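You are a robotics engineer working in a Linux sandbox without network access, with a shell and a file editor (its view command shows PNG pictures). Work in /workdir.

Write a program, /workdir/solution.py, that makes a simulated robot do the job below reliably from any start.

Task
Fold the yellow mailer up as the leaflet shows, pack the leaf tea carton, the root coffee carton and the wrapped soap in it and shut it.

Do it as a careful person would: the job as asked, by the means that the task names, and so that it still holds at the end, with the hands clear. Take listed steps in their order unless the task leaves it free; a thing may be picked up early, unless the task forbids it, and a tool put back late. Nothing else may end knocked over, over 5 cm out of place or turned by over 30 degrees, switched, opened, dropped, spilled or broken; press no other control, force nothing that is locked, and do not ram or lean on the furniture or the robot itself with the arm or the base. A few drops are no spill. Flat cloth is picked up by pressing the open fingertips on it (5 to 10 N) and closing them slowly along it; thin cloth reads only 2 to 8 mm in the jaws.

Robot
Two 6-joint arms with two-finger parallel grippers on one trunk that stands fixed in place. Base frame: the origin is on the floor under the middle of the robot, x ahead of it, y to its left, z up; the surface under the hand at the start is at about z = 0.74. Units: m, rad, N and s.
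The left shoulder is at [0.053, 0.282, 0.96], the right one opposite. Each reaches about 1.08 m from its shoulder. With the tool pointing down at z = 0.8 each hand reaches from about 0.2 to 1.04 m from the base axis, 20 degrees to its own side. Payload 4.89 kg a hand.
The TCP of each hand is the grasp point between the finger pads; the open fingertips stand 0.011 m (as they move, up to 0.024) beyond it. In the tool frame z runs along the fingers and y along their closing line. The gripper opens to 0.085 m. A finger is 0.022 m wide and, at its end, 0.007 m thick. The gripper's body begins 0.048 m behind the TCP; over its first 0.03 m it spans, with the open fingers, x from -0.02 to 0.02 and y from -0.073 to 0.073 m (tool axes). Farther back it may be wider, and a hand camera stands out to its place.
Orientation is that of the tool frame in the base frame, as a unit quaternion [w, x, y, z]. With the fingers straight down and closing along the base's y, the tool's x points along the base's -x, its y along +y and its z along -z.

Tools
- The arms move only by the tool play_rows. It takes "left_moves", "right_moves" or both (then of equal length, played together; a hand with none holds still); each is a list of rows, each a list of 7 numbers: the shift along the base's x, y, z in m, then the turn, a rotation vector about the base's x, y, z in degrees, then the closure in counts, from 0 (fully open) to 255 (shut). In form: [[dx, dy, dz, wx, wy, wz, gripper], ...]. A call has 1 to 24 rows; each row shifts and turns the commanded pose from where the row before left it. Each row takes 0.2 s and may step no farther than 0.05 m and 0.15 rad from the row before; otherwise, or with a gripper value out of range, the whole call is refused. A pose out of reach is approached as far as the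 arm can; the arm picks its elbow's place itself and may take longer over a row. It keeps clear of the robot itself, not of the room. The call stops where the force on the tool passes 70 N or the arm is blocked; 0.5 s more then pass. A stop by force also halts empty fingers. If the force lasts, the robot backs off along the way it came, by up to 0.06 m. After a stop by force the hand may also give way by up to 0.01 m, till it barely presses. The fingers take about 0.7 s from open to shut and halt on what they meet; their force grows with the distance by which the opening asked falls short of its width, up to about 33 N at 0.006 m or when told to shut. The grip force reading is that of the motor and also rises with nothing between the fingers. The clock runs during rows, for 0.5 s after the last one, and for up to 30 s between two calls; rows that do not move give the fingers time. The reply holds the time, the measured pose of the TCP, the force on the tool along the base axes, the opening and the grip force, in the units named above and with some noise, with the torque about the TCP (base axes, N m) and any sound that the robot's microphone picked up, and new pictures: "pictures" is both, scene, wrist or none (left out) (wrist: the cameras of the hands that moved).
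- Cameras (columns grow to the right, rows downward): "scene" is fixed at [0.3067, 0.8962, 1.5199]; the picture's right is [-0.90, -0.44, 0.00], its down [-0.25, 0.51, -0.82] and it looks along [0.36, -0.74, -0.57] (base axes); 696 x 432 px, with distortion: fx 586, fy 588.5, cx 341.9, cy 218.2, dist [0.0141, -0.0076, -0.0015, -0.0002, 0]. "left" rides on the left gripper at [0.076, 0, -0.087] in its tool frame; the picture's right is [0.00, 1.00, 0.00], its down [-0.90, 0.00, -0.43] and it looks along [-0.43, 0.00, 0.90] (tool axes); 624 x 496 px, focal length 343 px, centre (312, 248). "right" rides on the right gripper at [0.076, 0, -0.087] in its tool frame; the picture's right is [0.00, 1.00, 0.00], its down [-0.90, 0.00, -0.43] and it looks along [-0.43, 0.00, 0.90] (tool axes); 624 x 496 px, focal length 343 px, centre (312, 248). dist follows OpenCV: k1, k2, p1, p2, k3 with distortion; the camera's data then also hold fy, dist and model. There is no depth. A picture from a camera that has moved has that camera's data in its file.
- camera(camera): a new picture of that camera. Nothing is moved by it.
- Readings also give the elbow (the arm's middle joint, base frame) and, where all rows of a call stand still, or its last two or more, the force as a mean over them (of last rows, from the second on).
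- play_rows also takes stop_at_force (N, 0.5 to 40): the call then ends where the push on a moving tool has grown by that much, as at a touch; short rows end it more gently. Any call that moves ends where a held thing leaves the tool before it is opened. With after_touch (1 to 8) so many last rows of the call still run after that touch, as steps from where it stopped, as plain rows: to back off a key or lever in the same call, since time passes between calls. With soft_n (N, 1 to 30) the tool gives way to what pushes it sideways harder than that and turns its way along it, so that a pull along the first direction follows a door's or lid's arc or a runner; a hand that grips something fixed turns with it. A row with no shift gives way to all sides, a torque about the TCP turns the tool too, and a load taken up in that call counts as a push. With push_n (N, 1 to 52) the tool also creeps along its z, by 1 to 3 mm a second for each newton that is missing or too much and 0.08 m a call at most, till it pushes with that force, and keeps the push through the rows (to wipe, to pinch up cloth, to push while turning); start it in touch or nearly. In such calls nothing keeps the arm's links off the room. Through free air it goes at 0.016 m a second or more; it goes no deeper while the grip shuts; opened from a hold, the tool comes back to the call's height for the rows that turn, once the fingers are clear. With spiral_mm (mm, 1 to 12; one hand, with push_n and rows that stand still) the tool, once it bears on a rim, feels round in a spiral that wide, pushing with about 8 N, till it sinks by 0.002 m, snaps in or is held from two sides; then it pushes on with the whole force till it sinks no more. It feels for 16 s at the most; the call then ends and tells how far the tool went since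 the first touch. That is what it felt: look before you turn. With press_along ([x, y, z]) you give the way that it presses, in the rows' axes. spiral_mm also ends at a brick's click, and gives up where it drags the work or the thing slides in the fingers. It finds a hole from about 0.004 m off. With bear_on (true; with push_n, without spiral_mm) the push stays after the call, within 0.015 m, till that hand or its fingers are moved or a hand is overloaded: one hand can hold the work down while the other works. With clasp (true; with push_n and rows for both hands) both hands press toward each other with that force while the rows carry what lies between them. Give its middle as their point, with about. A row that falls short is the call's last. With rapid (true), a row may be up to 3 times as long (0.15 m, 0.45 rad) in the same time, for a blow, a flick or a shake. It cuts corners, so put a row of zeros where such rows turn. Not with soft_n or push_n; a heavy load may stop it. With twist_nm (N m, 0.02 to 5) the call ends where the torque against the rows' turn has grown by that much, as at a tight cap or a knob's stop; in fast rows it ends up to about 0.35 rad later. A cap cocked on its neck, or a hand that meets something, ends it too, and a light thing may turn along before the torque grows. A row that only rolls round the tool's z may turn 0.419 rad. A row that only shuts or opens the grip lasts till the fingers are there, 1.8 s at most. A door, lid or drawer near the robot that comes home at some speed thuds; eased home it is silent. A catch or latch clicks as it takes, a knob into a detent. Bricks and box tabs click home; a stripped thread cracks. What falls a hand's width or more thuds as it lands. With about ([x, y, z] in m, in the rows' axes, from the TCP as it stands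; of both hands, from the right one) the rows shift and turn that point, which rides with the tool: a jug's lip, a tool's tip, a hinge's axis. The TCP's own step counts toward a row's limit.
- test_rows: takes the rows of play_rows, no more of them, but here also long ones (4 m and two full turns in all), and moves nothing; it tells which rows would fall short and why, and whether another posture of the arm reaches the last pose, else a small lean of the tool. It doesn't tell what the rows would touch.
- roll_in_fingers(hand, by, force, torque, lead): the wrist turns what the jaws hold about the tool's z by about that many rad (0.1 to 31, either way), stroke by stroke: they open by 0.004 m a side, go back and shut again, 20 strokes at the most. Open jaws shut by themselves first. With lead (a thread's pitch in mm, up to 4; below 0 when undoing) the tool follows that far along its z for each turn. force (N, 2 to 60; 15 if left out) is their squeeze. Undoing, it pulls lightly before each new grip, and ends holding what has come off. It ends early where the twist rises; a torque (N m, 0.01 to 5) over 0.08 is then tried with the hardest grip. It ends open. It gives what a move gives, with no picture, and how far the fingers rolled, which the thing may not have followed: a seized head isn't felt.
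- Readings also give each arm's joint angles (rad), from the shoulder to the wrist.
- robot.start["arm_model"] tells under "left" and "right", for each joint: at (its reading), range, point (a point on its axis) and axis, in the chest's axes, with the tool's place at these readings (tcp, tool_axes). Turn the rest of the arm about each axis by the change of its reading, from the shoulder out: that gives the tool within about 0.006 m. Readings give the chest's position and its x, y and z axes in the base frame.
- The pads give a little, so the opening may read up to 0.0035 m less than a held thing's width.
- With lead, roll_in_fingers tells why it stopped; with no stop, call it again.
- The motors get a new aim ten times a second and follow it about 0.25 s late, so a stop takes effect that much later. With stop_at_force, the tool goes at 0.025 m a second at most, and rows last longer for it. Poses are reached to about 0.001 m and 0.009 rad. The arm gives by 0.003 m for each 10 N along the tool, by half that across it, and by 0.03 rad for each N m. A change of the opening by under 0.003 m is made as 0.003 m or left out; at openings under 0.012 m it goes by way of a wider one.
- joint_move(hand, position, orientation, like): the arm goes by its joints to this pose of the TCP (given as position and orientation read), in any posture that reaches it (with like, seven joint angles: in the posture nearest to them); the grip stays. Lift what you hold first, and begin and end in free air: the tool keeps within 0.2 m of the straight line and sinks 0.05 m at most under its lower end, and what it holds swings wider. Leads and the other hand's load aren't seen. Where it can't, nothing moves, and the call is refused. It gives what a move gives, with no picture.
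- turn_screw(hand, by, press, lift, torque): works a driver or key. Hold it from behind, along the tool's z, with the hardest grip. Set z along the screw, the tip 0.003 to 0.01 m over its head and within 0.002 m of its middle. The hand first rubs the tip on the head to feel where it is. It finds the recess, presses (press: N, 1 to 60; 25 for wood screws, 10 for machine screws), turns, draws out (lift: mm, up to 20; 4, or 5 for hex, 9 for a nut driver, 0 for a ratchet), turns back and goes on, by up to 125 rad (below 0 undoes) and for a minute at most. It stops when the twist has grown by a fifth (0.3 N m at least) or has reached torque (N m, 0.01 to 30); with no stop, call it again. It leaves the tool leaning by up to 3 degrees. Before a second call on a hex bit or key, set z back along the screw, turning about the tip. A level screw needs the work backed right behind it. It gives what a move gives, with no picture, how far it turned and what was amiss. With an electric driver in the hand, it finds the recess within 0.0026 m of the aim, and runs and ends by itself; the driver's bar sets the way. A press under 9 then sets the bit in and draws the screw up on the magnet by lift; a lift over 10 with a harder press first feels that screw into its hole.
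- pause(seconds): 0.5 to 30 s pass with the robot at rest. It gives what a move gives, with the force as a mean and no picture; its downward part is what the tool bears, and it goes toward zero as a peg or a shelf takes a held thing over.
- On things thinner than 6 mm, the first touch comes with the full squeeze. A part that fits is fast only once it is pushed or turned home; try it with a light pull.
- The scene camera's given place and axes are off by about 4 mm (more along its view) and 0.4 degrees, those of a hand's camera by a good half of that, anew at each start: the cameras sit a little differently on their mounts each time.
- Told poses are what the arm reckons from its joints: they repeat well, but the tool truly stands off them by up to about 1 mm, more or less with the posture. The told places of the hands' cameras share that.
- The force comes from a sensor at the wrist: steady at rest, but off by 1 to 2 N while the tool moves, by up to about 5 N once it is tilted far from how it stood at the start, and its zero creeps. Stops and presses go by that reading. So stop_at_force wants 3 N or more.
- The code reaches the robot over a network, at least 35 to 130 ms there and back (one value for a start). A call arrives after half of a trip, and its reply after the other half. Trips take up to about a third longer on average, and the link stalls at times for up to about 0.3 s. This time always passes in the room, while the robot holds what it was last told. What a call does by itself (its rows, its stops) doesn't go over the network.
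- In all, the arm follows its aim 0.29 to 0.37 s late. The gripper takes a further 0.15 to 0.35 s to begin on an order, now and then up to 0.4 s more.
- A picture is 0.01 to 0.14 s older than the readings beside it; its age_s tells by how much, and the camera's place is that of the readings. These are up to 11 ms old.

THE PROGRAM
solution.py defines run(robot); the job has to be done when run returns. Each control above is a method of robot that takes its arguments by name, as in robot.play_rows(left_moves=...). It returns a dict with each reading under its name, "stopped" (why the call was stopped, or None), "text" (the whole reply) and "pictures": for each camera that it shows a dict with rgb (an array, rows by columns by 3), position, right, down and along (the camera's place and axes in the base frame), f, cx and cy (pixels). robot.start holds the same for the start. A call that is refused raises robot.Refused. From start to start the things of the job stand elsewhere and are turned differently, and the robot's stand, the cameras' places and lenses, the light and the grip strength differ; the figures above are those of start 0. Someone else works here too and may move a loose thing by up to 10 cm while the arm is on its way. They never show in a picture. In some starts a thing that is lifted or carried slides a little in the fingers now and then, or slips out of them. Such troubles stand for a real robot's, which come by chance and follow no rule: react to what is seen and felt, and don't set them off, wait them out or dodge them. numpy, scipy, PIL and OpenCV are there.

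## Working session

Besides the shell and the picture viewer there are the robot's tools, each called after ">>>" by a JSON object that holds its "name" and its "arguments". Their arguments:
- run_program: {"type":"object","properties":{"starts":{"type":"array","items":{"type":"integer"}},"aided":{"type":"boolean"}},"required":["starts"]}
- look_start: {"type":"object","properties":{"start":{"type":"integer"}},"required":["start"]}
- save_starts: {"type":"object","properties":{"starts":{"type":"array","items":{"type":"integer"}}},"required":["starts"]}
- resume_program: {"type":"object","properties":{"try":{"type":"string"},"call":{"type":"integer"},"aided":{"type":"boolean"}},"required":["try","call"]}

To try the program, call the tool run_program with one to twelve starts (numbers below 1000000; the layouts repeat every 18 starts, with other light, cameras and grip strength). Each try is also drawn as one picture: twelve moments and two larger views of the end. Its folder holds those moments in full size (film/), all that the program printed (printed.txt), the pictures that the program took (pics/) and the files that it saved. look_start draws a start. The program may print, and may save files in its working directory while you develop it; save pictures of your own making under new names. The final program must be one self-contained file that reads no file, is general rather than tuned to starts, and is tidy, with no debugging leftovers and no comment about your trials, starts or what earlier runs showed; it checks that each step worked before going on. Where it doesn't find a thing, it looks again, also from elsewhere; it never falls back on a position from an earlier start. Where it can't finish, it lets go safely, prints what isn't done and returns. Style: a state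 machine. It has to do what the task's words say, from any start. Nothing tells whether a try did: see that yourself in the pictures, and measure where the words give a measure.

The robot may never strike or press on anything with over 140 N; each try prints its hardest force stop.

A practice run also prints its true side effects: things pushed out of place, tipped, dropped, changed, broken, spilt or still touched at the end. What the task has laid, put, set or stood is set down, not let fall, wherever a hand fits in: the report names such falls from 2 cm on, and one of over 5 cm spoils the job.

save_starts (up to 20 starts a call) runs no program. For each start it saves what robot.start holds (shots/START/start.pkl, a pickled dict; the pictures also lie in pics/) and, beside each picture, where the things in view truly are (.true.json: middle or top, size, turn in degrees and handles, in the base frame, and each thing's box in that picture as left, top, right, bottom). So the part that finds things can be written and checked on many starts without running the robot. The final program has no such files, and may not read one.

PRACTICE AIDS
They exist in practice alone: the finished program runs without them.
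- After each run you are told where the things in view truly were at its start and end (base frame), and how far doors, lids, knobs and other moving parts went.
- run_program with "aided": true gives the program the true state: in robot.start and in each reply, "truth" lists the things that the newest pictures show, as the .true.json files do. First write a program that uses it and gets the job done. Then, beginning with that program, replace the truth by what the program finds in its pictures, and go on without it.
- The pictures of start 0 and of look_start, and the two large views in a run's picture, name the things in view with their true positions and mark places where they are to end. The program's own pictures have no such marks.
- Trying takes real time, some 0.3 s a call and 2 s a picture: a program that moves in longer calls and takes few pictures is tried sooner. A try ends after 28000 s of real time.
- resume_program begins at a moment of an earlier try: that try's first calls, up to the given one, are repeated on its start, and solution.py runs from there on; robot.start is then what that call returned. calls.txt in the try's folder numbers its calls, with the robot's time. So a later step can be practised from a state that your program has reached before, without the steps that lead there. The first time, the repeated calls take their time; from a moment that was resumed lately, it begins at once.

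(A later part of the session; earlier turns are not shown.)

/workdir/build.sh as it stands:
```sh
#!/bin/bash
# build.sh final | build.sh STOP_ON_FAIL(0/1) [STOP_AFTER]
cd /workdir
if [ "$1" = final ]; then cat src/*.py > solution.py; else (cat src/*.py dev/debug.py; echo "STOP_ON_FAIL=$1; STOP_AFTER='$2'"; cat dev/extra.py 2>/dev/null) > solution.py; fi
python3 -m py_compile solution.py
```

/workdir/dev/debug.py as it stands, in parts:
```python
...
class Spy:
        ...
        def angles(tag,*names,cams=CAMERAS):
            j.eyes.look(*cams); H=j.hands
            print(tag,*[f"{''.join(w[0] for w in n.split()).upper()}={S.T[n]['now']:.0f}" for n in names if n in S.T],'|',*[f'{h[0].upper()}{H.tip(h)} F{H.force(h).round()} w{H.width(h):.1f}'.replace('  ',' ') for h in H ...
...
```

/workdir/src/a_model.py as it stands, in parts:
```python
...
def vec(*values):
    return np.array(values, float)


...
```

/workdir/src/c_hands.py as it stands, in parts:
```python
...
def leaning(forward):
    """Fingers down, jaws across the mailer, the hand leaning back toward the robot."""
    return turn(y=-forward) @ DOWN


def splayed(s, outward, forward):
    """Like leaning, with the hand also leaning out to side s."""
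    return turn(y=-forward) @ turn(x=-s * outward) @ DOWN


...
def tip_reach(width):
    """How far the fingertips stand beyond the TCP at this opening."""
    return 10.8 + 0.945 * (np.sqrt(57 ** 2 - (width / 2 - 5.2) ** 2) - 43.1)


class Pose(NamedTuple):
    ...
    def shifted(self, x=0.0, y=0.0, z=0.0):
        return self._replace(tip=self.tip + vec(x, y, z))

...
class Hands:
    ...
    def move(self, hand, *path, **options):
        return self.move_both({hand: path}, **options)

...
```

```bash
cd /workdir && cat src/b_vision.py dev/debug.py dev/extra.py dev/ed.py dev/rl.py dev/fake.py
```

```text
# ---------------------------------------------------------------- seeing

class View:
    """A picture and the camera that took it."""

    def __init__(self, camera, picture, mount, table_rgb=None):
        self.camera = camera
        self.picture = picture
        self.mount = mount      # the camera's shift and turn on its mount, in its own axes
        self.table_rgb = table_rgb
        self.rgb = cv2.GaussianBlur(np.asarray(picture["rgb"], np.float32), (0, 0), 0.7)

    def project(self, points, mount=None):
        """Pixels of table-frame points."""
        picture, mount = self.picture, self.mount if mount is None else mount
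        axes = np.array([picture["right"], picture["down"], picture["along"]])
        position = 1000 * np.array(picture["position"]) - TABLE_TOP
        local = ((points - position) @ axes.T - mount[:3]) @ turn(*mount[3:])
        x, y = (np.clip(local[..., i] / np.maximum(local[..., 2], 1), -20, 20) for i in (0, 1))
        k1, k2, p1, p2, k3 = picture.get("dist", np.zeros(5))
        r2 = np.minimum(x * x + y * y, 1.5)
        radial = 1 + r2 * (k1 + r2 * (k2 + r2 * k3))
        x, y = (x * radial + 2 * p1 * x * y + p2 * (r2 + 2 * x * x),
                y * radial + 2 * p2 * x * y + p1 * (r2 + 2 * y * y))
        return np.stack([picture["f"] * x + picture["cx"], picture.get("fy", picture["f"]) * y + picture["cy"]], -1)

    def sample(self, image, points, outside=np.nan):
        """Values of an image of this view at a 2-D array of table-frame points."""
        pixels = self.project(points).astype(np.float32)
        return cv2.remap(image.astype(np.float32), pixels, None, cv2.INTER_LINEAR, borderValue=(outside,) * 3)

    def cover(self, faces):
        """Mask of the pixels that the faces cover."""
        mask = np.zeros(self.rgb.shape[:2], np.uint8)
        for face in faces:
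            cv2.fillPoly(mask, [np.round(16 * self.project(face)).astype(np.int32)], 1, shift=4)
        return mask

    def on_silhouette(self, faces):
        """Which of the faces' points lie on their silhouette and in the picture."""
        cover = cv2.morphologyEx(self.cover(faces), cv2.MORPH_CLOSE, np.ones((7, 7), np.uint8))
        core = cv2.erode(cover, np.ones((5, 5), np.uint8))
        return self.sample(core, np.vstack(faces)[None], outside=1)[0] < 0.5

    @cached_property
    def yellow(self):
        r, g, b = cv2.split(self.rgb)
        return (np.minimum(r, g) - b > 0.29 * np.maximum(r, g) + 2) & (g < 1.08 * r)

    def coloured(self, colour):
        """Mask of a colour, judged against the grey of the table."""
        r, g, b = cv2.split(self.rgb / self.table_rgb)
        if colour == "green":
            return (g > 1.13 * r + 0.02) & (g > 1.2 * b)
        if colour == "brown":
            return (r > 1.18 * g + 0.02) & (r - g > 0.8 * (g - b))
        if colour == "cream":
            warmth = np.interp(self.rgb[..., 1], [180, 225], [1.09, 0.95])     # glare bleaches it
            return (r > warmth * b) & (r > 0.94 * g) & (r < 1.16 * g) & ~self.yellow
        return (np.maximum(r, b) < 1.15 * g) & (np.minimum(r, b) > 0.85 * g) & (g < 1.35)


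def edge_distance(mask):
    """Signed distance in pixels from the mask's edge, positive outside."""
    inside, outside = (cv2.distanceTransform(m.astype(np.uint8), cv2.DIST_L2, 5) for m in (mask, ~mask))
    return cv2.GaussianBlur(np.where(mask, 0.5 - inside, outside - 0.5), (0, 0), 1.0)


def grid(xs, ys, z):
    return np.stack(np.meshgrid(xs, ys, [z], indexing="ij"), -1)[:, :, 0]


class Fit(NamedTuple):
    values: np.ndarray
    doubt: np.ndarray   # standard deviation of each value
    share: float        # part of the silhouette that lies on edges of the masks


def fit_silhouette(views, masks, faces_of, start, spread, mount_of=lambda view, values: None):
    """Adjust values, from start, till the silhouette of faces_of(values) lies on the edges of the masks.

    Hidden parts of the silhouette are outliers and drop out as the tolerance narrows. The masks may be
    a little fat or thin; that is fitted too.
    """
    fields = [edge_distance(mask) for mask in masks]
    start, spread = np.append(start, 0.0), np.append(spread, 0.3)
    values = start.copy()

    def misses(trial, chosen):
        points = np.vstack(faces_of(trial[:-1]))
        return trial[-1] + np.concatenate([
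            ndimage.map_coordinates(field, view.project(points[keep], mount_of(view, trial)).T[::-1],
                                    order=1, mode="nearest")
            for view, field, keep in zip(views, fields, chosen)])

    for tolerance in (16, 12, 8, 6, 4, 3, 2.5, 2.5):
        faces = faces_of(values[:-1])
        chosen = [view.on_silhouette(faces) for view in views]
        for _ in range(2):
            miss = misses(values, chosen)
            slopes = np.array([misses(values + nudge, chosen) - miss for nudge in 0.1 * np.eye(len(values))]) / 0.1
            weighted = slopes * np.maximum(1 - (miss / tolerance) ** 2, 0) ** 2 * (2.5 / tolerance) ** 2
            covariance = np.linalg.inv(weighted @ slopes.T + np.diag(spread ** -2))
            values = values - covariance @ (weighted @ miss + (values - start) / spread ** 2)
    share = np.sum(np.abs(miss) < 2) / max(len(miss), 1)
    return Fit(values[:-1], np.sqrt(np.diag(covariance))[:-1], share)


def search_mailer(views, folds, xs, ys, yaws):
    """The place on this lattice at which most of the mailer is seen as yellow."""
    faces = mailer_faces(vec(0, 0, 0), folds)
    points = np.vstack([face.mean(0) + 0.85 * (face[::8] - face.mean(0)) for face in faces])
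    spots = grid(xs, ys, 0).reshape(-1, 1, 3)
    scores = np.array([sum(view.sample(view.yellow, spots + points @ turn(z=yaw).T, 0).mean(1) for view in views)
                       for yaw in yaws])
    best_yaw, best_spot = np.unravel_index(scores.argmax(), scores.shape)
    return vec(*spots[best_spot, 0, :2], yaws[best_yaw])


def fit_mailer(views, place, folds, loose=()):
    """Fit the mailer's place, followed by the angles of the loose creases."""
    def faces_of(values):
        return mailer_faces(values[:3], {**folds, **dict(zip(loose, values[3:]))})

    return fit_silhouette(views, [view.yellow for view in views], faces_of,
                          [*place, *(folds.get(name, 0) for name in loose)], [30, 30, 15] + [15] * len(loose))


def explained(views, faces):
    """The part of the yellow on and adjoining the faces that they account for."""
    inside = total = 0
    for view in views:
        cover = cv2.dilate(view.cover(faces), np.ones((9, 9), np.uint8)) > 0
        patches, _ = ndimage.label(ndimage.binary_opening(view.yellow))
        adjoining = np.isin(patches, patches[cover & (patches > 0)])
        inside, total = inside + np.sum(adjoining & cover), total + np.sum(adjoining)
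    return inside / max(total, 1)


def calibrate(views, place):
    """Fit the flat blank's place, followed by how each camera sits on its mount."""
    def mount_of(view, values):
        return values[3:-1].reshape(-1, 6)[CAMERAS.index(view.camera)]

    return fit_silhouette(views, [view.yellow for view in views], lambda values: mailer_faces(values, {}),
                          [*place] + [0] * 6 * len(CAMERAS), [30, 30, 15] + [3, 3, 5, 0.3, 0.3, 0.3] * len(CAMERAS),
                          mount_of)


def measure_fold(views, place, folds, name):
    """The angle of one crease that explains the yellow in the views best; the nearest to folds on a tie."""
    def score(angle):
        faces = mailer_faces(place, {**folds, name: angle})
        agreement = sum(np.sum(view.yellow[view.cover(faces) > 0] - 0.35) for view in views)
        return agreement - 2 * abs(angle - folds.get(name, 0))

    rough = max(range(-30, 131, 10), key=score)
    return max(range(rough - 8, rough + 9, 2), key=score)


def spot_good(view, good, middle, span, floor):
    """Best match of a good's top in a square of the table: (score, place)."""
    cell = 2.0
    xs, ys = (centre + np.arange(-span - 60, span + 60, cell) for centre in middle[:2])
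    plane = grid(xs, ys, floor + good.height)
    body, yellow, table = (view.sample(mask, plane, 0)
                           for mask in (view.coloured(good.colour), view.yellow, view.coloured("grey")))
    window = np.arange(-56, 57, cell)
    best = (-np.inf, None)
    for yaw in range(-180, 180, 10):
        x, y, _ = np.moveaxis(seen_from(grid(window, window, 0), (0, 0, yaw)), -1, 0)
        beyond = np.maximum(np.abs(x) - good.length / 2, np.abs(y) - good.width / 2)
        from_flower = np.hypot(x + 0.3 * good.length, y)
        flower, face, ring = (mask.astype(np.float32) / mask.sum() for mask in (
            from_flower < 8, (beyond < 0) & (from_flower > 13), (beyond > 2) & (beyond < 14)))
        score = (cv2.filter2D(body, -1, face - 0.7 * ring) + cv2.filter2D(table, -1, 0.3 * ring)
                 + cv2.filter2D(yellow, -1, 0.4 * flower - face + 0.3 * ring))
        i, j = np.unravel_index(score.argmax(), score.shape)
        if score[i, j] > best[0]:
            best = score[i, j], vec(xs[i], ys[j], yaw)
    return best


def find_good(views, good, middle, span, floor=0.0):
    """The place of a good within span of middle, or None."""
    score, place, view = max(((*spot_good(view, good, middle, span, floor), view) for view in views),
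                             key=lambda match: match[0])
    if score < 1.2:
        return None
    top = good.faces(place, floor)[0]
    printed = view.cover([top.mean(0) + 0.85 * (top - top.mean(0))]) > 0
    mask = view.coloured(good.colour) | printed | (view.yellow & (view.cover([top]) > 0))
    mask = cv2.morphologyEx(mask.astype(np.uint8), cv2.MORPH_CLOSE, np.ones((5, 5), np.uint8)) > 0
    return fit_silhouette([view], [mask], lambda values: good.faces(values, floor), place, [5, 5, 10]).values


class Eyes:
    """The cameras, with what has been learnt of their mounts and of the table's colour in them."""

    def __init__(self, robot):
        self.robot = robot
        self.mounts = {camera: np.zeros(6) for camera in CAMERAS}
        self.table_rgb = {camera: np.ones(3, np.float32) for camera in CAMERAS}

    def look(self, *cameras):
        return [View(camera, self.robot.camera(camera=camera)["pictures"][camera],
                     self.mounts[camera], self.table_rgb[camera]) for camera in cameras or CAMERAS]

    def learn(self, views, place):
        """Calibrate on views of the flat blank, those views included; returns the blank's place."""
        fit = calibrate(views, place)
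        if fit.share < 0.6:
            raise StepFailed("the views of the blank do not agree")
        around = placed(grid(np.arange(0, 200, 5), np.arange(-300, 301, 5), 0), (*fit.values[:2], 0))
        for camera, mount in zip(CAMERAS, fit.values[3:].reshape(-1, 6)):
            self.mounts[camera][:] = mount
            colours = np.vstack([view.sample(view.rgb, around)[view.sample(view.yellow, around) == 0]
                                 for view in views if view.camera == camera])
            if len(colours):
                self.table_rgb[camera][:] = np.median(colours, axis=0)
        return fit.values[:3]


# ================================================================ DEBUG LAYER
import pickle, glob, traceback, sys
np.set_printoptions(precision=1,suppress=True,linewidth=200)
class Spy:
    def __init__(s,robot):
        s.r=robot; s.start=robot.start; s.Refused=robot.Refused; s.T={}; s.meta=[]; s.clock=robot.start['clock']; s.n=0; s.f=open('log.txt','w'); s.fits=[]; s.states={}
    def log(s,*a): print(f'{s.clock:.0f}s #{s.n}',*a,file=s.f,flush=True)
    def __getattr__(s,name):
        def call(**k):
            r=getattr(s.r,name)(**k); s.n+=1; s.clock=r.get('clock',s.clock)
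            if name in('play_rows','pause'):
                s.T={}; st=[f for f in traceback.extract_stack() if 'solution' in f.filename and not f.name.startswith(('move','call','pause','wrapped'))][-1]
                odd=[l for l in r['text'].split('\n') if not (l.startswith(('clock','left_','right_','chest','stops so')) or 'joints allow' in l)]
                H=s.job.hands; old=H.reply; H.reply=r
                s.log('  mv',f'{st.name}:{st.lineno}',*[f'{h[0].upper()}{H.tip(h)} F{H.force(h)} w{H.width(h):.1f}'+(f" g{r[h+'_gripper_force']}" if r[h+'_gripper_force']>2 else '') for h in HANDS if h+'_moves' in k or name=='pause'],*['!!'+o[:110] for o in odd]); H.reply=old
            if name=='camera':
                p=r['pictures'][k['camera']]; p['id']=len(s.meta)
                s.meta.append(dict({a:b for a,b in p.items() if a!='rgb'},camera=k['camera'],sum=int(p['rgb'].sum()),truth=r.get('truth'),text=r['text']))
                for t in r.get('truth') or []: s.T[t['name'].replace('yellow mailer ','').replace('lid wing','wing').replace('tuck ','')]=t
            return r
        return call
    def true_place(s):
        T=s.T; ref={'front wall':(-54,0),'back wall':(54,0),'left outer wall':(0,98.3),'right outer wall':(0,-98.3)}
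        ab=[(p,T[n]['pivot'][:2]) for n,p in ref.items() if n in T]+([((0,0),T['yellow mailer']['centre'][:2])] if 'yellow mailer' in T else [])
        if len(ab)<2: return vec(*np.array(ab[0][1])*1000,T['yellow mailer']['yaw']+90) if 'yellow mailer' in T else vec(np.nan,np.nan,np.nan)
        a=np.array([x[0] for x in ab]); b=np.array([x[1] for x in ab])*1000; da=a-a.mean(0); db=b-b.mean(0)
        th=np.degrees(np.arctan2((da[:,0]*db[:,1]-da[:,1]*db[:,0]).sum(),(da*db).sum()))
        if 'yellow mailer' in T: t0=T['yellow mailer']['yaw']+90; th=np.clip(th,t0-.5,t0+.5)
        return vec(*(b.mean(0)-turn(z=th)[:2,:2]@a.mean(0)),th)
    def dump(s):
        j=s.job; pickle.dump(dict(meta=s.meta,fits=s.fits,mounts=j.eyes.mounts,table=j.eyes.table_rgb),open('data.pkl','wb')); pickle.dump(s.states,open('jobstate.pkl','wb'))
    def key(s,r): return (round(r['clock'],1),)+tuple(np.round(r['left_position'],2))+tuple(np.round(r['right_position'],2))
_run=run
def run(robot):
    S=Spy(robot); skip=[]
    def patch(cls,name,fn):
        old=getattr(cls,name)
        def wrapped(*a,**k): return fn(old,*a,**k)
        setattr(cls,name,wrapped)
    def init(old,j,r):
        old(j,r); S.job=j
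        if robot.start['clock']>0:
            for f in sorted(glob.glob('/workdir/runs/*/jobstate.pkl')):
                d=pickle.load(open(f,'rb')).get(S.key(robot.start))
                if d:
                    j.__dict__.update(d['job']); j.goods={g:d['goods'][g.name] for g in GOODS if g.name in d['goods']}; j.hands.frame=d['frame']; j.hands.aim={h:Pose(*p) for h,p in d['aim'].items()}
                    j.eyes.mounts,j.eyes.table_rgb=d['eyes']; skip[:]=d['done']; S.n=d['n']
            print('restored',skip[-1:])
    patch(Job,'__init__',init)
    g=globals(); fm=g['fit_mailer']; fg=g['find_good']; mf=g['measure_fold']
    def caller(): return '/'.join(f.name for f in traceback.extract_stack() if 'solution' in f.filename and f.name in Job.__dict__ and f.name!='_fit_mailer')
    def fit_mailer_(views,place,folds,loose=()):
        f=fm(views,place,folds,loose); t=S.true_place()
        S.fits.append(('fit',caller(),[v.picture['id'] for v in views],np.array(place),dict(folds),list(loose),t))
        S.log('FIT',caller(),f.values[:3],'err',f.values[:3]-t,f'share {f.share:.2f}','moved',f.values[:3]-place,*[f"{n}={v:.0f}({S.T.get(n,{}).get('now')})" for n,v in zip(loose,f.values[3:])]); return f
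    def find_good_(views,good,middle,span,floor=0.0):
        p=fg(views,good,middle,span,floor); t=S.T.get(good.name); t=t and vec(*np.array(t['centre'][:2])*1000,t['yaw'])
        S.fits.append(('good',caller(),[v.picture['id'] for v in views],good.name,np.array(middle),span,floor,t))
        S.log('GOOD',caller(),good.name,p,'err',None if p is None or t is None else vec(*(p-t)[:2],wrap(p[2]-t[2],180))); return p
    def measure_fold_(views,place,folds,name):
        a=mf(views,place,folds,name); S.log('FOLD',name,a,'true',S.T.get(name,{}).get('now'))
        S.fits.append(('fold',caller(),[v.picture['id'] for v in views],np.array(place),dict(folds),name,S.T.get(name,{}).get('now'))); return a
    g.update(fit_mailer=fit_mailer_,find_good=find_good_,measure_fold=measure_fold_)
    def note(old,H,r): old(H,r); S.last=S.n
    patch(Hands,'_note',note)
    for st in State:
        def state(old,j,st=st):
            if st.name in skip: return list(State)[list(State).index(st)+1]
            try: out=old(j)
            except StepFailed as e:
                S.log('FAILED',st.name,e)
                if STOP_ON_FAIL: j.eyes.look(); raise SystemExit
                raise
            S.log('DONE',st.name,'resume at',S.last,' '.join(f"{''.join(w[0] for w in n.split()).upper()}={t['now']:.0f}" for n,t in sorted(S.T.items()) if n in PANELS and abs(t.get('now',0))>1))
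            import copy
            S.states[S.key(j.hands.reply)]=copy.deepcopy(dict(job={k:v for k,v in j.__dict__.items() if k not in('hands','eyes','views','goods','finished')},goods={g.name:p for g,p in j.goods.items()},frame=j.hands.frame,aim={h:tuple(p) for h,p in j.hands.aim.items()},eyes=(j.eyes.mounts,j.eyes.table_rgb),done=[s.name for s in list(State)[:list(State).index(st)+1]],n=S.last)); S.dump()
            if st.name==STOP_AFTER: raise SystemExit
            return out
        if hasattr(Job,st.name.lower()): patch(Job,st.name.lower(),state)
    def experiment():
        j=Job(S); st=robot.start
        for f in sorted(glob.glob('/workdir/runs/*/calls.txt')):   # find the try that this moment belongs to
            d=f[:-9]
            try:
                D=pickle.load(open(d+'data.pkl','rb')); J=list(pickle.load(open(d+'jobstate.pkl','rb')).items())
            except Exception: continue
            sc=[m for m in D['meta'] if m['camera']=='scene']
            if 'cam' not in S.__dict__: S.cam=j.eyes.look('scene')[0].picture['position']
            J=[v for k,v in J if k[0]<=st['clock']+1]
            if sc and J and np.allclose(sc[0]['position'],S.cam,atol=1e-4): got=J[-1]
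        j.__dict__.update(got['job']); j.goods={g:got['goods'][g.name] for g in GOODS}; j.eyes.mounts,j.eyes.table_rgb=got['eyes']
        j.eyes.look(); j.hands.frame=S.true_place(); j.folds.update({n:t['now'] for n,t in S.T.items() if n in PANELS and abs(t['now'])>2}); j._fit_mailer(j.eyes.look(),j.place,0.2)
        def angles(tag,*names,cams=CAMERAS):
            j.eyes.look(*cams); H=j.hands
            print(tag,*[f"{''.join(w[0] for w in n.split()).upper()}={S.T[n]['now']:.0f}" for n in names if n in S.T],'|',*[f'{h[0].upper()}{H.tip(h)} F{H.force(h).round()} w{H.width(h):.1f}'.replace('  ',' ') for h in HANDS],file=S.out,flush=True)
        S.out=open('out.txt','w'); EXPERIMENT(j,S,angles)
    try: experiment() if 'EXPERIMENT' in g else _run(S)
    except SystemExit: pass
    finally: S.dump()
def EXPERIMENT(j,S,angles):
    hands=j.hands; hand='right'; s=-1
    N=[f'right {n}' for n in('outer wall','wall top','inner wall','front ear','back ear')]+['front wall','back wall']
    A=lambda t:angles(t,*N)
    R=roll_side_stroke(s); A('start')
    for a,b in ((0,4),(4,8),(8,12),(12,15),(15,18),(18,20)):
        hands.move(hand,*R[a:b]); A(f'roll{b}')
    pinch = Pose(vec(0, s * 95.2, 9), leaning(8), 0)
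    hands.move(hand, *[pinch.shifted(y=-s * 7.2).opened(26)] * 2, *[pinch] * 3, step=2); A('pinch')
    hands.move(hand,pinch.shifted(z=5),step=2); A('up5')
    hands.move(hand,pinch.shifted(z=5)._replace(axes=splayed(s,8,8)),swing=2); A('lean8')
    hands.move(hand,pinch.shifted(z=5),swing=2); A('lean0')
    hands.move(hand,pinch.shifted(z=5)._replace(axes=splayed(s,-5,8)),swing=2); A('lean-5')
def sub(f,a,b,n=1):
    f=F(f); s=open(f).read(); assert s.count(a)>=1,(f,a); assert n!=1 or s.count(a)==1,(f,a,s.count(a)); open(f,'w').write(s.replace(a,b))
def between(f,a,b,new):
    f=F(f); s=open(f).read(); i=s.index(a); j=s.index(b,i+1) if b else len(s); open(f,'w').write(s[:i]+new+s[j:])
def F(f):
    import glob
    return glob.glob(f'/workdir/src/{f}_*.py')[0] if len(f)==1 else f
# load a debug run: R=load('33_20'); R.view(i); R.fits
import glob,pickle,json,sys
exec(''.join(open(f).read() for f in sorted(glob.glob('/workdir/src/*.py'))))
np.set_printoptions(precision=2,suppress=True,linewidth=200)
class load:
    def __init__(s,name):
        a=str(name).split('_'); s.dir=glob.glob(f'/workdir/runs/{int(a[0]):03d}_start'+(a[1] if a[1:] else '*'))[0]
        d=pickle.load(open(s.dir+'/data.pkl','rb')); s.__dict__.update(d); s.files=sorted(glob.glob(s.dir+'/pics/*.png'),key=lambda f:int(f.split('/')[-1].split('_')[0])); s.sums=None
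    def file(s,i):
        if s.sums is None: s.sums={int(cv2.imread(f).sum()):f for f in s.files}
        return s.sums[s.meta[i]['sum']]
    def view(s,i):
        m=dict(s.meta[i]); m['rgb']=cv2.imread(s.file(i))[...,::-1]; c=m['camera']; return View(c,m,s.mounts[c],s.table[c])
def show(ims,h=330,W=1400,out='/workdir/tmp/a.png'):
    ims=[cv2.resize(im,(int(im.shape[1]*h/im.shape[0]),h),interpolation=cv2.INTER_AREA) for im in ims]; rows=[[]]
    for im in ims:
        if sum(i.shape[1] for i in rows[-1])+im.shape[1]>W: rows.append([])
        rows[-1].append(im)
    rows=[np.hstack(r) for r in rows]; w=max(r.shape[1] for r in rows)
    cv2.imwrite(out,np.vstack([np.pad(r,((0,0),(0,w-r.shape[1]),(0,0))) for r in rows])[...,::-1])
# offline reach / clearance check with a kinematic stand-in for the robot
import sys,glob,traceback; sys.path.insert(0,'dev')
from kin import Kin,pickle
exec(''.join(open(f).read() for f in sorted(glob.glob('src/*.py'))))
def seg(a,b,c,d):
    t=np.linspace(0,1,12)[:,None]; return np.linalg.norm((a+t*(b-a))[:,None]-(c+t*(d-c))[None],axis=2).min()
class Fake:
    Refused=KeyError
    def __init__(s,st,edge):
        s.K={h:Kin(st,h) for h in HANDS}; s.start=dict(st); s.edge=edge/1000; s.q={h:s.K[h].at.copy() for h in HANDS}; s.t=0
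        s.p={h:np.array(st[h+'_position']) for h in HANDS}; s.R={h:DOWN.copy() for h in HANDS}; s.w={h:85 for h in HANDS}; s.worst={}; s.L={}
    def where(s):
        return '/'.join(f'{f.name}:{f.lineno}' for f in traceback.extract_stack() if f.filename=='<string>' and not f.name.startswith('move'))
    def rec(s,k,v,lim):
        if v<lim:
            key=(k,s.where()); s.worst[key]=min(s.worst.get(key,9e9),round(float(v),3))
    def reply(s):
        r={'stopped':None,'text':''}
        for h in HANDS:
            r[h+'_position']=s.p[h]; r[h+'_orientation']=np.roll(Rotation.from_matrix(s.R[h]).as_quat(),1); r[h+'_width']=max(s.w[h],3)/1000; r[h+'_gripper_force']=5; r[h+'_force']=[0,0,-s.p[h][2]*1300]
        return r
    def pause(s,seconds): s.t+=seconds; return s.reply()
    def test_rows(s,**k):
        (n,rows),=k.items(); h=n[:-6]; p,R,q=s.p[h],s.R[h],s.q[h]
        for r in rows:
            for i in range(8):
                p=p+np.array(r[:3])/8; R=turn(*np.array(r[3:6])/8)@R; q,e=s.K[h].ik(p,R,q)
            if e>1e-3: return {'text':'fall short'}
        return {'text':''}
    def play_rows(s,stop_at_force=None,**k):
        n=len(next(iter(k.values()))); s.t+=0.2*n+0.7
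        for i in range(n):
            for m,rows in k.items():
                h=m[:-6]; r=rows[i]; assert np.linalg.norm(r[:3])<0.05 and np.linalg.norm(r[3:6])<8.5,r
                s.p[h]=s.p[h]+r[:3]; s.R[h]=turn(*r[3:6])@s.R[h]; s.w[h]=85.3*(1-r[6]/255)
                q,e=s.K[h].ik(s.p[h],s.R[h],s.q[h],30); s.rec(h+' ik',-e,-1e-3); s.rec(h+' jump',-abs(q-s.q[h]).max(),-0.5); s.q[h]=q
                K=s.K[h]; lim=np.minimum(q-K.rng[:,0],K.rng[:,1]-q); s.rec(h+f' limit{lim.argmin()}',lim.min(),0.25 if lim.argmin()==2 else 0.08); s.rec(h+' sing',abs(np.sin(q[4])),0.2)
                p,R,P,A=K.fk(q); w2=p-0.242*R[:,2]
                s.L[h]=[(P[2],P[3],.06),(P[3],P[4],.06),(P[4],w2,.055),(w2,p-0.1*R[:,2],.045),(p+R@[0.08,0,-.1],p+R@[0.08,0,-.1],.03)]
                for nm,c in (('fore',P[3]),('w1',P[4]),('w2',w2)):
                    s.rec(h+' table '+nm,np.hypot(max(0,s.edge-c[0]),max(0,c[2]-0.74))-0.064,0.015)
            if len(s.L)==2 and i%2==0: s.rec('arms',min(seg(a,b,c,d)-r1-r2 for a,b,r1 in s.L['left'] for c,d,r2 in s.L['right']),0.015)
        return s.reply()
def track(self): pass
def observe(self): self.hands.move_both({hand: [self._unturned(lookout(s))] for hand, s in SIDE.items()})
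def confirm(self,e,t): self.folds.update(e); self.hands.clicks+=1; observe(self)
Job._track=track; Job._check_hold=lambda *a:None; Job._observe=observe; Job._confirm=confirm; Job._holds=lambda *a:True; Job._packed=lambda *a:vec(0,0,0); Eyes.look=lambda *a:[]
import json
for n in map(int,sys.argv[1:]):
    st=pickle.load(open(f'shots/{n}/start.pkl','rb')); T={t['name']:t for f in glob.glob(f'shots/{n}/pics/*.true.json') for t in json.load(open(f))['things']}
    pl=lambda n,o=0:vec(*np.array(T[n]['centre'][:2])*1000,T[n]['yaw']+o)
    edge=648 if T.get('crank knob',{'centre':[0]})['centre'][0]>0.75 else 598
    r=Fake(st,edge); j=Job(r); j.hands.frame=pl('yellow mailer',90); j.edge=vec(edge,0,0); j.goods={g:pl(g.name) for g in GOODS}
    j.near='left' if j.place[1]>0 else 'right'; j.far=OTHER[j.near]; observe(j); g0=dict(j.goods)
    find_good=lambda v,g,*a:j.goods[g]
    try:
        for state in list(State)[1:-1]: getattr(j,state.name.lower())()
    except StepFailed as e: print('FAIL',e)
    print(n,round(r.t),end='; ')
    for k,v in r.worst.items(): print('    ',k,v)
```

```bash
cd /workdir && ls runs | tail -20 && for s in 23 29 30 22; do echo == $s; grep -n "DONE PACK" runs/035_start$s/log.txt; awk '/DONE PACK/{f=1} f' runs/035_start$s/log.txt | cut -c1-210 | head -22; done
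```

```text
029_start10
030_start10
032_start18
032_start19
032_start20
033_start18
033_start20
034_start18
034_start20
035_start19
035_start21
035_start22
035_start23
035_start24
035_start25
035_start29
035_start30
036_start21
037_start19
038_start19
== 23
269:531s #342 DONE PACK resume at 339 LBE=90 LFE=90 LIW=93 LOW=90 LWT=87 LW=10 RBE=90 RFE=90 RIW=95 ROW=90 RWT=84
531s #342 DONE PACK resume at 339 LBE=90 LFE=90 LIW=93 LOW=90 LWT=87 LW=10 RBE=90 RFE=90 RIW=95 ROW=90 RWT=84
533s #343   mv _hold_side:794 L[-12.4 150.5 111.4] F[-0.7  0.7  1.2] w60.1
533s #346 FIT wings/_once/_fold_wing/_hold_side/_track [672.2  -5.1  -0. ] err [ 1.   0.1 -0.2] share 0.76 moved [-0.3  0.3  0.1] back wall=90(None) front wall=89(89.4)
534s #347   mv _press:760 L[-12.9  90.3 101.5] F[-0.4  0.4  1.1] w60.1
535s #348   mv _press:761 L[-12.   90.   88.1] F[-0.7 -0.   1.5] w60.1
537s #349   mv _press:763 L[-12.   90.3  72.8] F[-2.7  0.7  9.1] w60.5
538s #350   mv _press:768 L[-11.6  90.5  72.3] F[-2.1  1.  18. ] w60.5
539s #351   mv _press:768 L[-11.4  90.4  72.1] F[-3.4  1.1 23.9] w60.8 g2.7
539s #354 FIT wings/_once/_fold_wing/_hold_side/_check_hold/_track [672.9 -11.4  -1.4] err [0.8 0.2 0.1] share 0.72 moved [ 0.6 -6.2 -1.4] back wall=90(89.7) front wall=89(89.4)
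542s #355   mv _fold_wing:1151 R[ 100.9 -132.   118.9] F[0.1 0.  0.8] w41.8
544s #356   mv _fold_wing:1152 R[  54.1 -118.1  118.8] F[ 1.1 -0.3  1.4] w41.8 !!stopped in row 7 (left hand): the held thing left the tool; the commanded pose is now the measured one
549s #357   mv _fold_wing:1152 L[-13.7  97.3  71.8] F[-1.2 -0.5 26.9] w60.8 g2.2 R[ 48.5 -60.4 118.2] F[ 0.3 -0.2  0.6] w14.3
552s #358   mv _fold_wing:1153 L[-13.7  97.3  71.8] F[-1.2 -0.3 27.2] w60.8 R[ 48.6 -60.5 118.1] F[ 0.4 -0.4  0.6] w14.3
557s #359   mv _fold_wing:1154 R[  44.2 -178.3  118.8] F[-0.   0.5  1.8] w40.9
559s #360   mv _release_side:801 L[-14.6 178.  107. ] F[-1.  -0.5  1.3] w60.1
561s #361   mv _observe:734 L[ -5.6 230.  159.1] F[-0.4 -0.5  0.8] w85.3 R[   5.9 -230.   159.8] F[1.  0.8 0.8] w84.9
561s #364 FIT wings/_once/_fold_wing/_confirm/_observe [661.1 -26.7  -6.5] err [15.1 -7.1  9.5] share 0.48 moved [-11.8 -15.4  -5.1] back wall=92(None) front wall=87(None)
561s #364 FIT wings/_once/_fold_wing/_confirm/_observe/_search_mailer [646.9 -19.9 -16.1] err [ 0.9 -0.2 -0.2] share 0.78 moved [-1.   1.5 -7.2] back wall=92(None) front wall=89(None)
562s #365   mv _observe:734 L[-63.6 221.1 159.4] F[-0.7 -0.4  1.2] w85.3 R[  64.5 -220.6  159.4] F[0.5 0.3 0.9] w84.9
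562s #368 FIT wings/_once/_fold_wing/_confirm/_observe [646.8 -19.8 -16. ] err [ 0.8 -0.1 -0.1] share 0.77 moved [-0.1  0.1  0.1] back wall=92(None) front wall=89(None)
562s #368 FOLD right wing 2 true 2.4
562s #368 FAILED WINGS the right wing stands at 2 degrees
== 29
297:575s #373 DONE PACK resume at 370 LFE=90 LIW=96 LOW=90 LWT=83 LW=10 RBE=90 RFE=90 RIW=97 ROW=90 RWT=82 RW=1
575s #373 DONE PACK resume at 370 LFE=90 LIW=96 LOW=90 LWT=83 LW=10 RBE=90 RFE=90 RIW=97 ROW=90 RWT=82 RW=1
577s #374   mv _hold_side:794 L[-12.1 151.5 110.8] F[ 1.5  3.6 -3.2] w60.0
577s #377 FIT wings/_once/_fold_wing/_hold_side/_track [724.7  99.3   0.1] err [ 0.4 -1.6  0.3] share 0.69 moved [ 0.3 -1.4  0. ] back wall=90(None) front wall=88(89.4)
578s #378   mv _press:760 L[-12.1  91.7 100.8] F[ 1.5  3.6 -3.3] w60.0
580s #379   mv _press:761 L[-12.3  91.4  87.7] F[ 1.3  3.5 -3.3] w60.0
581s #380   mv _press:763 L[-11.7  91.6  74.5] F[-0.9  3.7 12.4] w60.5
582s #381   mv _press:768 L[-11.5  91.7  74.3] F[ 0.   4.  18.7] w61.2 g2.3
582s #384 FIT wings/_once/_fold_wing/_hold_side/_check_hold/_track [725.6  94.9  -1.1] err [ 0.5 -1.8  0.6] share 0.65 moved [ 0.9 -4.4 -1.1] back wall=90(89.7) front wall=88(89.4)
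585s #385   mv _fold_wing:1151 R[ 100.9 -130.2  117.8] F[ 0.5  2.4 -0.3] w42.0
587s #386   mv _fold_wing:1152 R[  57.8 -119.8  117.4] F[1.  1.5 0.5] w42.0 !!stopped in row 7 (left hand): the held thing left the tool; the commanded pose is now the measured one
592s #387   mv _fold_wing:1152 L[-13.3  95.6  73.8] F[-0.8  2.9 21.5] w61.2 g2.9 R[ 48.8 -60.7 118.5] F[0.7 1.8 0.2] w13.5
595s #388   mv _fold_wing:1153 L[-13.2  95.6  73.8] F[-0.8  2.9 21.5] w61.2 g3.0 R[ 48.8 -60.8 118.4] F[0.7 1.8 0. ] w13.5
601s #389   mv _fold_wing:1154 R[  43.6 -177.7  118.6] F[0.6 2.2 0.4] w40.5
603s #390   mv _release_side:801 L[-14.3 176.2 111. ] F[ 1.8  3.5 -3.3] w60.0
605s #391   mv _observe:734 L[ -4.3 229.5 158.9] F[ 1.5  3.3 -3.1] w84.8 R[   4.9 -230.2  160.1] F[-0.   1.9 -0.1] w85.3
605s #394 FIT wings/_once/_fold_wing/_confirm/_observe [715.9  86.2  -6.5] err [16.2 -2.2  9.7] share 0.39 moved [-9.7 -8.8 -5.4] back wall=93(None) front wall=103(None)
605s #394 FIT wings/_once/_fold_wing/_confirm/_observe/_search_mailer [699.8  87.8 -16. ] err [ 0.2 -0.5  0.2] share 0.69 moved [-0.7  2.9 -7.4] back wall=92(None) front wall=89(None)
607s #395   mv _observe:734 L[-63.1 220.8 159.7] F[ 0.8  4.1 -3.2] w84.8 R[  63.5 -221.4  160.7] F[-0.6  1.7  0.1] w85.3
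607s #398 FIT wings/_once/_fold_wing/_confirm/_observe [699.8  87.8 -16. ] err [ 0.2 -0.6  0.2] share 0.75 moved [ 0.  -0.1 -0. ] back wall=92(None) front wall=89(None)
607s #398 FOLD right wing 2 true 1.5
607s #398 FAILED WINGS the right wing stands at 2 degrees
609s #399   mv let_go:1207 L[-78.5 275.  192.2] F[ 0.7  3.6 -3.3] w84.8
== 30
253:505s #318 DONE PACK resume at 315 LBE=90 LFE=90 LIW=98 LOW=90 LWT=81 RBE=90 RFE=90 RIW=96 ROW=90 RWT=83 RW=13
505s #318 DONE PACK resume at 315 LBE=90 LFE=90 LIW=98 LOW=90 LWT=81 RBE=90 RFE=90 RIW=96 ROW=90 RWT=83 RW=13
506s #319   mv _hold_side:794 R[ -11.8 -151.8  111.2] F[-2.5  2.3 -0.8] w59.6
506s #322 FIT wings/_once/_fold_wing/_hold_side/_track [673.2 -81.1   0.3] err [ 0.2 -0.7 -0.3] share 0.79 moved [ 0.   0.2 -0.2] back wall=90(None) front wall=88(89.4)
508s #323   mv _press:760 R[-11.6 -92.3 102. ] F[-2.3  1.5 -0.4] w59.6
509s #324   mv _press:761 R[-11.5 -91.9  88.4] F[-2.7  2.1 -0.4] w59.6
510s #325   mv _press:763 R[-11.4 -91.9  72.5] F[-2.9  2.3  5.3] w60.0
511s #326   mv _press:768 R[-10.8 -92.2  72. ] F[-4.6  2.4 16.8] w60.8 g2.3
512s #327   mv _press:768 R[-10.9 -92.3  71.9] F[-3.9  3.3 21.5] w60.8 g2.6
512s #330 FIT wings/_once/_fold_wing/_hold_side/_check_hold/_track [673.1 -75.4   1.1] err [ 0.1  0.5 -0. ] share 0.75 moved [-0.   5.6  0.8] back wall=90(89.6) front wall=89(89.4)
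514s #331   mv _fold_wing:1151 L[101.1 131.1 119.4] F[ 1.9 -3.3 -0.7] w42.3
520s #332   mv _fold_wing:1152 L[ 48.3  60.4 119.3] F[ 4.  -2.6 -1.1] w13.6
520s #333   mv _fold_wing:1152 L[ 48.4  60.5 119.2] F[ 3.8 -2.7 -1.1] w13.6
524s #334   mv _fold_wing:1153 L[ 48.4  60.5 119.3] F[ 3.5 -2.9 -1.1] w13.6 R[-11.5 -97.8  71.6] F[-3.6  2.4 21.7] w60.8 g2.2
530s #335   mv _fold_wing:1154 L[ 43.6 177.6 119. ] F[ 2.8 -3.7 -1.2] w42.8
532s #336   mv _release_side:801 R[ -12.7 -177.6  109.5] F[-2.6  2.7 -0.7] w59.6
533s #337   mv _observe:734 L[  5.3 230.1 160.4] F[ 2.8 -3.6 -0.8] w85.3 R[  -4.1 -230.1  160.9] F[-2.3  2.  -0.7] w84.4
533s #340 FIT wings/_once/_fold_wing/_confirm/_observe [669.3 -67.3   2.7] err [ 22.    0.3 -12.9] share 0.35 moved [-3.8  8.1  1.6] back wall=94(None) front wall=88(None)
533s #340 FIT wings/_once/_fold_wing/_confirm/_observe/_search_mailer [647.7 -68.2  15.6] err [ 0.4 -0.6 -0.1] share 0.82 moved [4.6 2.2 4.5] back wall=92(None) front wall=89(None)
535s #341   mv _observe:734 L[ 62.1 221.4 160.5] F[ 1.7 -3.5 -0.5] w85.3 R[ -60.9 -221.8  161.3] F[-1.5  2.3 -0.3] w84.4
535s #344 FIT wings/_once/_fold_wing/_confirm/_observe [647.5 -68.   15.6] err [ 0.2 -0.4 -0. ] share 0.81 moved [-0.2  0.2  0.1] back wall=92(None) front wall=89(None)
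535s #344 FOLD left wing 6 true 6.2
535s #344 FAILED WINGS the left wing stands at 6 degrees
== 22
278:518s #334 DONE PACK resume at 331 LBE=90 LFE=90 LIW=93 LOW=90 LWT=86 LW=9 RBE=90 RFE=90 RIW=96 ROW=90 RWT=83 RW=1
518s #334 DONE PACK resume at 331 LBE=90 LFE=90 LIW=93 LOW=90 LWT=86 LW=9 RBE=90 RFE=90 RIW=96 ROW=90 RWT=83 RW=1
519s #335   mv _hold_side:794 L[-14.7 150.7 111. ] F[-2.3  2.3  0.5] w60.4
519s #338 FIT wings/_once/_fold_wing/_hold_side/_track [671.9 119.   -0.3] err [0.2 0.3 0. ] share 0.89 moved [-0.1  0.2 -0. ] back wall=90(None) front wall=89(89.4)
520s #339   mv _press:760 L[-14.6  90.8 101.3] F[-2.4  3.1  0.2] w60.4
522s #340   mv _press:761 L[-14.6  90.9  88.5] F[-2.5  2.1  0.8] w60.4
523s #341   mv _press:763 L[-14.2  90.8  74.6] F[-5.7  1.6 19.5] w60.4
524s #342   mv _press:768 L[-14.1  90.9  74.6] F[-5.8  1.7 22.7] w60.8
524s #345 FIT wings/_once/_fold_wing/_hold_side/_check_hold/_track [672.7 116.8  -1.1] err [0.6 0.6 0. ] share 0.86 moved [ 0.7 -2.2 -0.8] back wall=90(89.6) front wall=89(89.4)
528s #346   mv _fold_wing:1151 R[ 104.3 -131.2  119.1] F[ 1.2 -0.4 -0.3] w41.4
534s #347   mv _fold_wing:1152 R[ 51.3 -61.6 119.2] F[ 1.  -2.  -0.6] w14.4
535s #348   mv _fold_wing:1152 R[ 51.4 -61.6 119.2] F[ 1.1 -2.1 -0.8] w14.4
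538s #349   mv _fold_wing:1153 L[-15.4  93.4  74.7] F[-2.7  2.2 21.8] w60.4 R[ 51.3 -61.5 119. ] F[ 1.3 -1.8 -0.8] w14.4
543s #350   mv _fold_wing:1154 R[  46.4 -178.5  118.7] F[ 2.3  0.  -0.2] w40.7
545s #351   mv _release_side:801 L[-16.5 172.6 113.8] F[-2.2  2.2  0. ] w60.0
546s #352   mv _observe:734 L[ -6.4 229.  160.6] F[-2.5  2.4  0.4] w84.7 R[   7.3 -230.5  160.2] F[ 1.   0.2 -0.5] w85.1
546s #355 FIT wings/_once/_fold_wing/_confirm/_observe [673.6 116.8  -0.7] err [ 0.6 -0.2 -0.1] share 0.90 moved [0.9 0.  0.4] back wall=89(None) front wall=89(None)
546s #355 FOLD right wing 86 true 91.2
548s #356   mv _hold_side:794 R[  -9.7 -151.8  110.9] F[ 2.  -0.3 -0.3] w60.0
548s #359 FIT wings/_once/_fold_wing/_hold_side/_track [673.3 116.8  -0.7] err [ 0.3 -0.1 -0.2] share 0.82 moved [-0.3 -0.  -0. ] back wall=89(None) front wall=89(89.4)
549s #360   mv _press:760 R[ -9.1 -92.1 100.9] F[ 1.7 -0.5 -0.6] w60.0
551s #361   mv _press:761 R[ -9.6 -92.1  88.2] F[1.6 0.5 0. ] w60.0
553s #362   mv _press:763 R[ -9.9 -91.9  74.9] F[ 0.9  0.7 11.3] w60.0
```

```bash
cd /workdir
grep -h "DONE" runs/035_start21/log.txt runs/035_start19/log.txt| cut -c1-160; sed -n '/#25[5-9] /p;/#26[0-6] /p' runs/035_start19/log.txt | cut -c1-170; cat runs/036_start21/out.txt runs/038_start19/out.txt | cut -c1-200
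```

```text
42s #25 DONE SURVEY resume at 22 
51s #35 DONE MAKE_ROOM resume at 32 
120s #81 DONE BACK_WALL resume at 78 LBE=-17 RBE=-17 RW=20
160s #102 DONE FRONT_WALL resume at 99 LBE=-17 LFE=-18 RBE=-17 RFE=-18 RW=20
293s #184 DONE EARS resume at 181 LBE=86 LFE=97 LW=2 RBE=86 RW=20
46s #25 DONE SURVEY resume at 22 
55s #35 DONE MAKE_ROOM resume at 32 
123s #84 DONE BACK_WALL resume at 81 LBE=-21 LW=10 RBE=-21
161s #104 DONE FRONT_WALL resume at 101 LBE=-21 LFE=-22 LW=10 RBE=-21 RFE=-22
313s #200 DONE EARS resume at 197 LBE=87 LFE=90 LW=10 RBE=86 RFE=93 RW=1
395s #255   mv _side_wall:1120 R[ -81.7 -199.9  -12.6] F[-0.5  0.6  0. ] w0.0 g15.9
401s #256   mv _side_wall:1120 R[   0.9 -135.1   84.9] F[-1.1 -0.1  0.6] w59.0
402s #257   mv _side_wall:1120 R[   1.  -127.    87.8] F[-0.2 -0.2  0.1] w59.0
407s #258   mv _side_wall:1121 R[  1.1 -86.5  12.9] F[ 1.2 -1.7  3.1] w29.2 g2.3
410s #259   mv _side_wall:1123 R[  1.2 -90.9  12. ] F[-1.6  3.4  9.8] w21.6 g18.9
414s #260   mv _side_wall:1124 R[ -6.5 -93.1  77.1] F[ 0.1 -0.7 -0.4] w0.0 g15.6
416s #261   mv _side_wall:1128 R[ -6.9 -92.4  66.2] F[-5.7 -3.6 20.7] w0.0 g9.9
417s #262   mv _side_wall:1128 R[ -7.  -92.1  66. ] F[-5.  -3.2 26.7] w0.0 g10.1
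418s #263   mv _side_wall:1128 R[ -6.7 -91.5  66.1] F[-6.1 -3.6 30.7] w0.0 g10.6
418s #264   mv _side_wall:1128 R[ -6.6 -91.1  66. ] F[-8.3 -2.3 36.9] w0.0 g10.1
421s #265   mv _side_wall:1129 R[ -39.8 -218.2  150.3] F[ 0.1  0.  -0.5] w0.0 g16.1
424s #266   mv _release_base:789 L[-39.4 221.2 150.8] F[ 0.4 -0.5 -0.4] w0.0 g14.5
start ROW=88 RWT=5 RIW=4 RFE=93 RBE=89 FW=88 BW=88 | L[ 7. 35.7 4.8] F[-4. 2. 23.] w0.0 R[  0.5 -125.5  87.7] F[-0. -0. 0.] w59.0
roll4 ROW=90 RWT=28 RIW=13 RFE=93 RBE=90 FW=88 BW=88 | L[ 7.1 35.7 4.8] F[-4. 2. 23.] w0.0 R[ -0.3 -101.6  84.4] F[-1. -2. 1.] w59.8
roll8 ROW=90 RWT=72 RIW=12 RFE=93 RBE=90 FW=88 BW=88 | L[ 7. 35.6 4.8] F[-3. 2. 23.] w0.0 R[ -0.2 -86.9 64.4] F[-0. -2. 2.] w59.8
roll12 ROW=90 RWT=99 RIW=23 RFE=93 RBE=90 FW=88 BW=88 | L[ 7.1 35.6 4.8] F[-4. 2. 23.] w0.0 R[ -0.2 -78.5 39.6] F[-1. -0. 2.] w47.9
roll15 ROW=90 RWT=99 RIW=38 RFE=92 FW=88 BW=88 | L[ 7.2 35.6 4.8] F[-4. 2. 23.] w0.0 R[ 0.1 -79.7 27.7] F[-0. 2. 1.] w44.3
roll18 ROW=90 RWT=99 RIW=53 RFE=91 FW=88 BW=88 | L[ 7.2 35.6 4.8] F[-3. 2. 23.] w0.0 R[ 0.2 -84.3 17.9] F[0. 1. 2.] w35.3
roll20 ROW=90 RWT=99 RIW=60 RFE=91 FW=88 BW=88 | L[ 7.2 35.6 4.8] F[-3. 2. 22.] w0.0 R[ 0.3 -87.  14.4] F[1. 4. 4.] w29.5
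pinch ROW=90 RWT=74 RIW=106 RFE=90 RBE=90 FW=88 BW=88 | L[ 7.2 35.4 4.8] F[-3. 1. 23.] w0.0 R[ 0.4 -95.8 13. ] F[-1. -0. 10.] w9.4
up5 ROW=90 RWT=74 RIW=106 RFE=90 RBE=90 FW=88 BW=88 | L[ 7.3 35.4 4.8] F[-4. 1. 23.] w0.0 R[ 0.5 -95.8 13. ] F[ 2. 1. -2.] w9.4
lean8 ROW=90 RWT=72 RIW=108 RFE=90 RBE=90 FW=88 BW=88 | L[ 7.3 35.3 4.9] F[-1. 2. 23.] w0.0 R[ 0.1 -94.  13.2] F[ 2. 5. -2.] w13.7
lean0 ROW=90 RWT=81 RIW=99 RFE=90 RBE=90 FW=89 BW=89 | L[ 7.3 35.3 4.9] F[-1. 1. 23.] w0.0 R[ 0.1 -95.8 13. ] F[-0. -0. -1.] w9.7
lean-5 ROW=90 RWT=81 RIW=99 RFE=90 RBE=90 FW=89 BW=89 | L[ 7.3 35.4 4.9] F[-1. 2. 23.] w0.0 R[ 0.2 -96.4 12.7] F[-1. -8. -1.] w11.2cat: runs/036_start21/out.txt: No such file or directory
```

```bash
cd /workdir && cat > dev/extra.py <<'E'
def EXPERIMENT(j,S,angles):
    hands=j.hands; hand='right'; s=-1
    N=[f'right {n}' for n in('outer wall','wall top','inner wall')]
    A=lambda t:angles(f'{t} c{hands.clicks}',*N)
    A('start')
    pinch = Pose(vec(0, s * 95.2, 9), leaning(8), 0)
    hands.aim[hand]=hands.aim[hand]._replace(tip=hands.aim[hand].tcp+hands.aim[hand].axes[:,2]*tip_reach(0),width=0)
    for z in (3,6,9):
        hands.move(hand,pinch.shifted(z=z),step=2); A(f'up{z}')
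    hands.move(hand,pinch.shifted(z=6),step=2); A('z6')
    for a in (4,0,8,0):
        hands.move(hand,pinch.shifted(z=6)._replace(axes=splayed(s,a,8)),swing=2); A(f'lean{a}')
E
./build.sh 1
```

```text
(no output)
```

>>> {"name": "resume_program", "arguments": {"try": "runs/035_start19", "call": 259, "aided": true}}

```text
start 19: the program ran to its end; ended at 423 s after 42 calls; force stops 0; side effects: gift box is still touched; gift box right side is still touched; gift box right inner is still touched; picture: runs/039_start19/film.png
truly, at the start (base frame, m): yellow mailer middle [0.756, 0.014, 0.741], turned -112.0 degrees; leaf tea carton middle [0.734, 0.343, 0.75], turned -10.0 degrees; yellow mailer inside top [0.76, 0.013, 0.743], turned -112.0 degrees; root coffee carton middle [0.711, -0.279, 0.75], turned 135.0 degrees; wrapped soap middle [0.805, -0.323, 0.749], turned 159.0 degrees; yellow mailer left front ear middle [0.725, 0.156, 0.741], turned to -0.0 degrees (shut 90.0, open 0.0); yellow mailer front wall middle [0.678, 0.046, 0.741], turned to 0.0 degrees (shut 90.0, open 0.0); yellow mailer left outer wall middle [0.805, 0.134, 0.741], turned to -0.0 degrees (shut 90.0, open 0.0); yellow mailer left wall top middle [0.818, 0.165, 0.741], turned to 0.0 degrees (shut 90.0, open 0.0); yellow mailer left inner wall middle [0.831, 0.196, 0.741], turned to 0.0 degrees (shut 90.0, open 0.0); crank knob middle [0.772, -0.475, 0.754], turned -90.0 degrees; yellow mailer right front ear middle [0.634, -0.064, 0.741], turned to -0.0 degrees (shut 90.0, open 0.0); mill drawer middle [0.753, -0.555, 0.758], turned -90.0 degrees; yellow mailer left back ear middle [0.878, 0.092, 0.741], turned to 0.0 degrees (shut 90.0, open 0.0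); yellow mailer back wall middle [0.834, -0.018, 0.741], turned to -0.0 degrees (shut 90.0, open 0.0); knurled nut middle [0.862, -0.475, 0.748], turned -90.0 degrees
truly, at the end (base frame, m): yellow mailer middle [0.673, 0.014, 0.741], turned -90.0 degrees; leaf tea carton middle [0.734, 0.343, 0.75], turned -10.0 degrees; yellow mailer inside top [0.677, 0.014, 0.743], turned -90.0 degrees; wrapped soap middle [0.805, -0.323, 0.749], turned 159.0 degrees; yellow mailer right inner wall middle [0.672, -0.078, 0.774], turned to 99.2 degrees (shut 90.0, open 0.0); yellow mailer right outer wall middle [0.672, -0.084, 0.772], turned to 90.0 degrees (shut 90.0, open 0.0); yellow mailer right front ear middle [0.642, -0.081, 0.771], turned to 89.5 degrees (shut 90.0, open 0.0); yellow mailer right wall top middle [0.672, -0.081, 0.803], turned to 81.2 degrees (shut 90.0, open 0.0); yellow mailer right back ear middle [0.703, -0.081, 0.771], turned to 89.5 degrees (shut 90.0, open 0.0); yellow mailer left inner wall middle [0.673, 0.106, 0.773], turned to 95.6 degrees (shut 90.0, open 0.0); yellow mailer left outer wall middle [0.673, 0.113, 0.772], turned to 89.6 degrees (shut 90.0, open 0.0); yellow mailer back wall middle [0.728, 0.014, 0.772], turned to 88.7 degrees (shut 90.0, open 0.0); yellow mailer left wall top middle [0.673, 0.109, 0.803], turned to 83.7 degrees (shut 90.0, open 0.0); yellow mailer front wall middle [0.618, 0.014, 0.772], turned to 88.7 degrees (shut 90.0, open 0.0); yellow mailer lid middle [0.729, 0.014, 0.855], turned to 1.0 degrees (shut 90.0, open 0.0); yellow mailer left lid wing middle [0.725, 0.123, 0.855], turned to 9.3 degrees (shut 90.0, open 0.0)
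truly, parts that move: yellow mailer left front ear turns from 90 (shut) to 0 (open) degrees: -0 at the start, -0 to 89.5 on the way, 89.5 at the end; yellow mailer front wall turns from 90 (shut) to 0 (open) degrees: 0 at the start, 0 to 88.7 on the way, 88.7 at the end; yellow mailer left outer wall turns from 90 (shut) to 0 (open) degrees: -0 at the start, -0 to 89.6 on the way, 89.6 at the end; yellow mailer left wall top turns from 90 (shut) to 0 (open) degrees: 0 at the start, 0 to 83.7 on the way, 83.7 at the end; yellow mailer left inner wall turns from 90 (shut) to 0 (open) degrees: 0 at the start, 0 to 95.6 on the way, 95.6 at the end; yellow mailer right front ear turns from 90 (shut) to 0 (open) degrees: -0 at the start, -0 to 93.1 on the way, 89.5 at the end; yellow mailer left back ear turns from 90 (shut) to 0 (open) degrees: 0 at the start, 0 to 0 on the way, 0 at the end; yellow mailer back wall turns from 90 (shut) to 0 (open) degrees: -0 at the start, -0 to 88.7 on the way, 88.7 at the end
restored []
```

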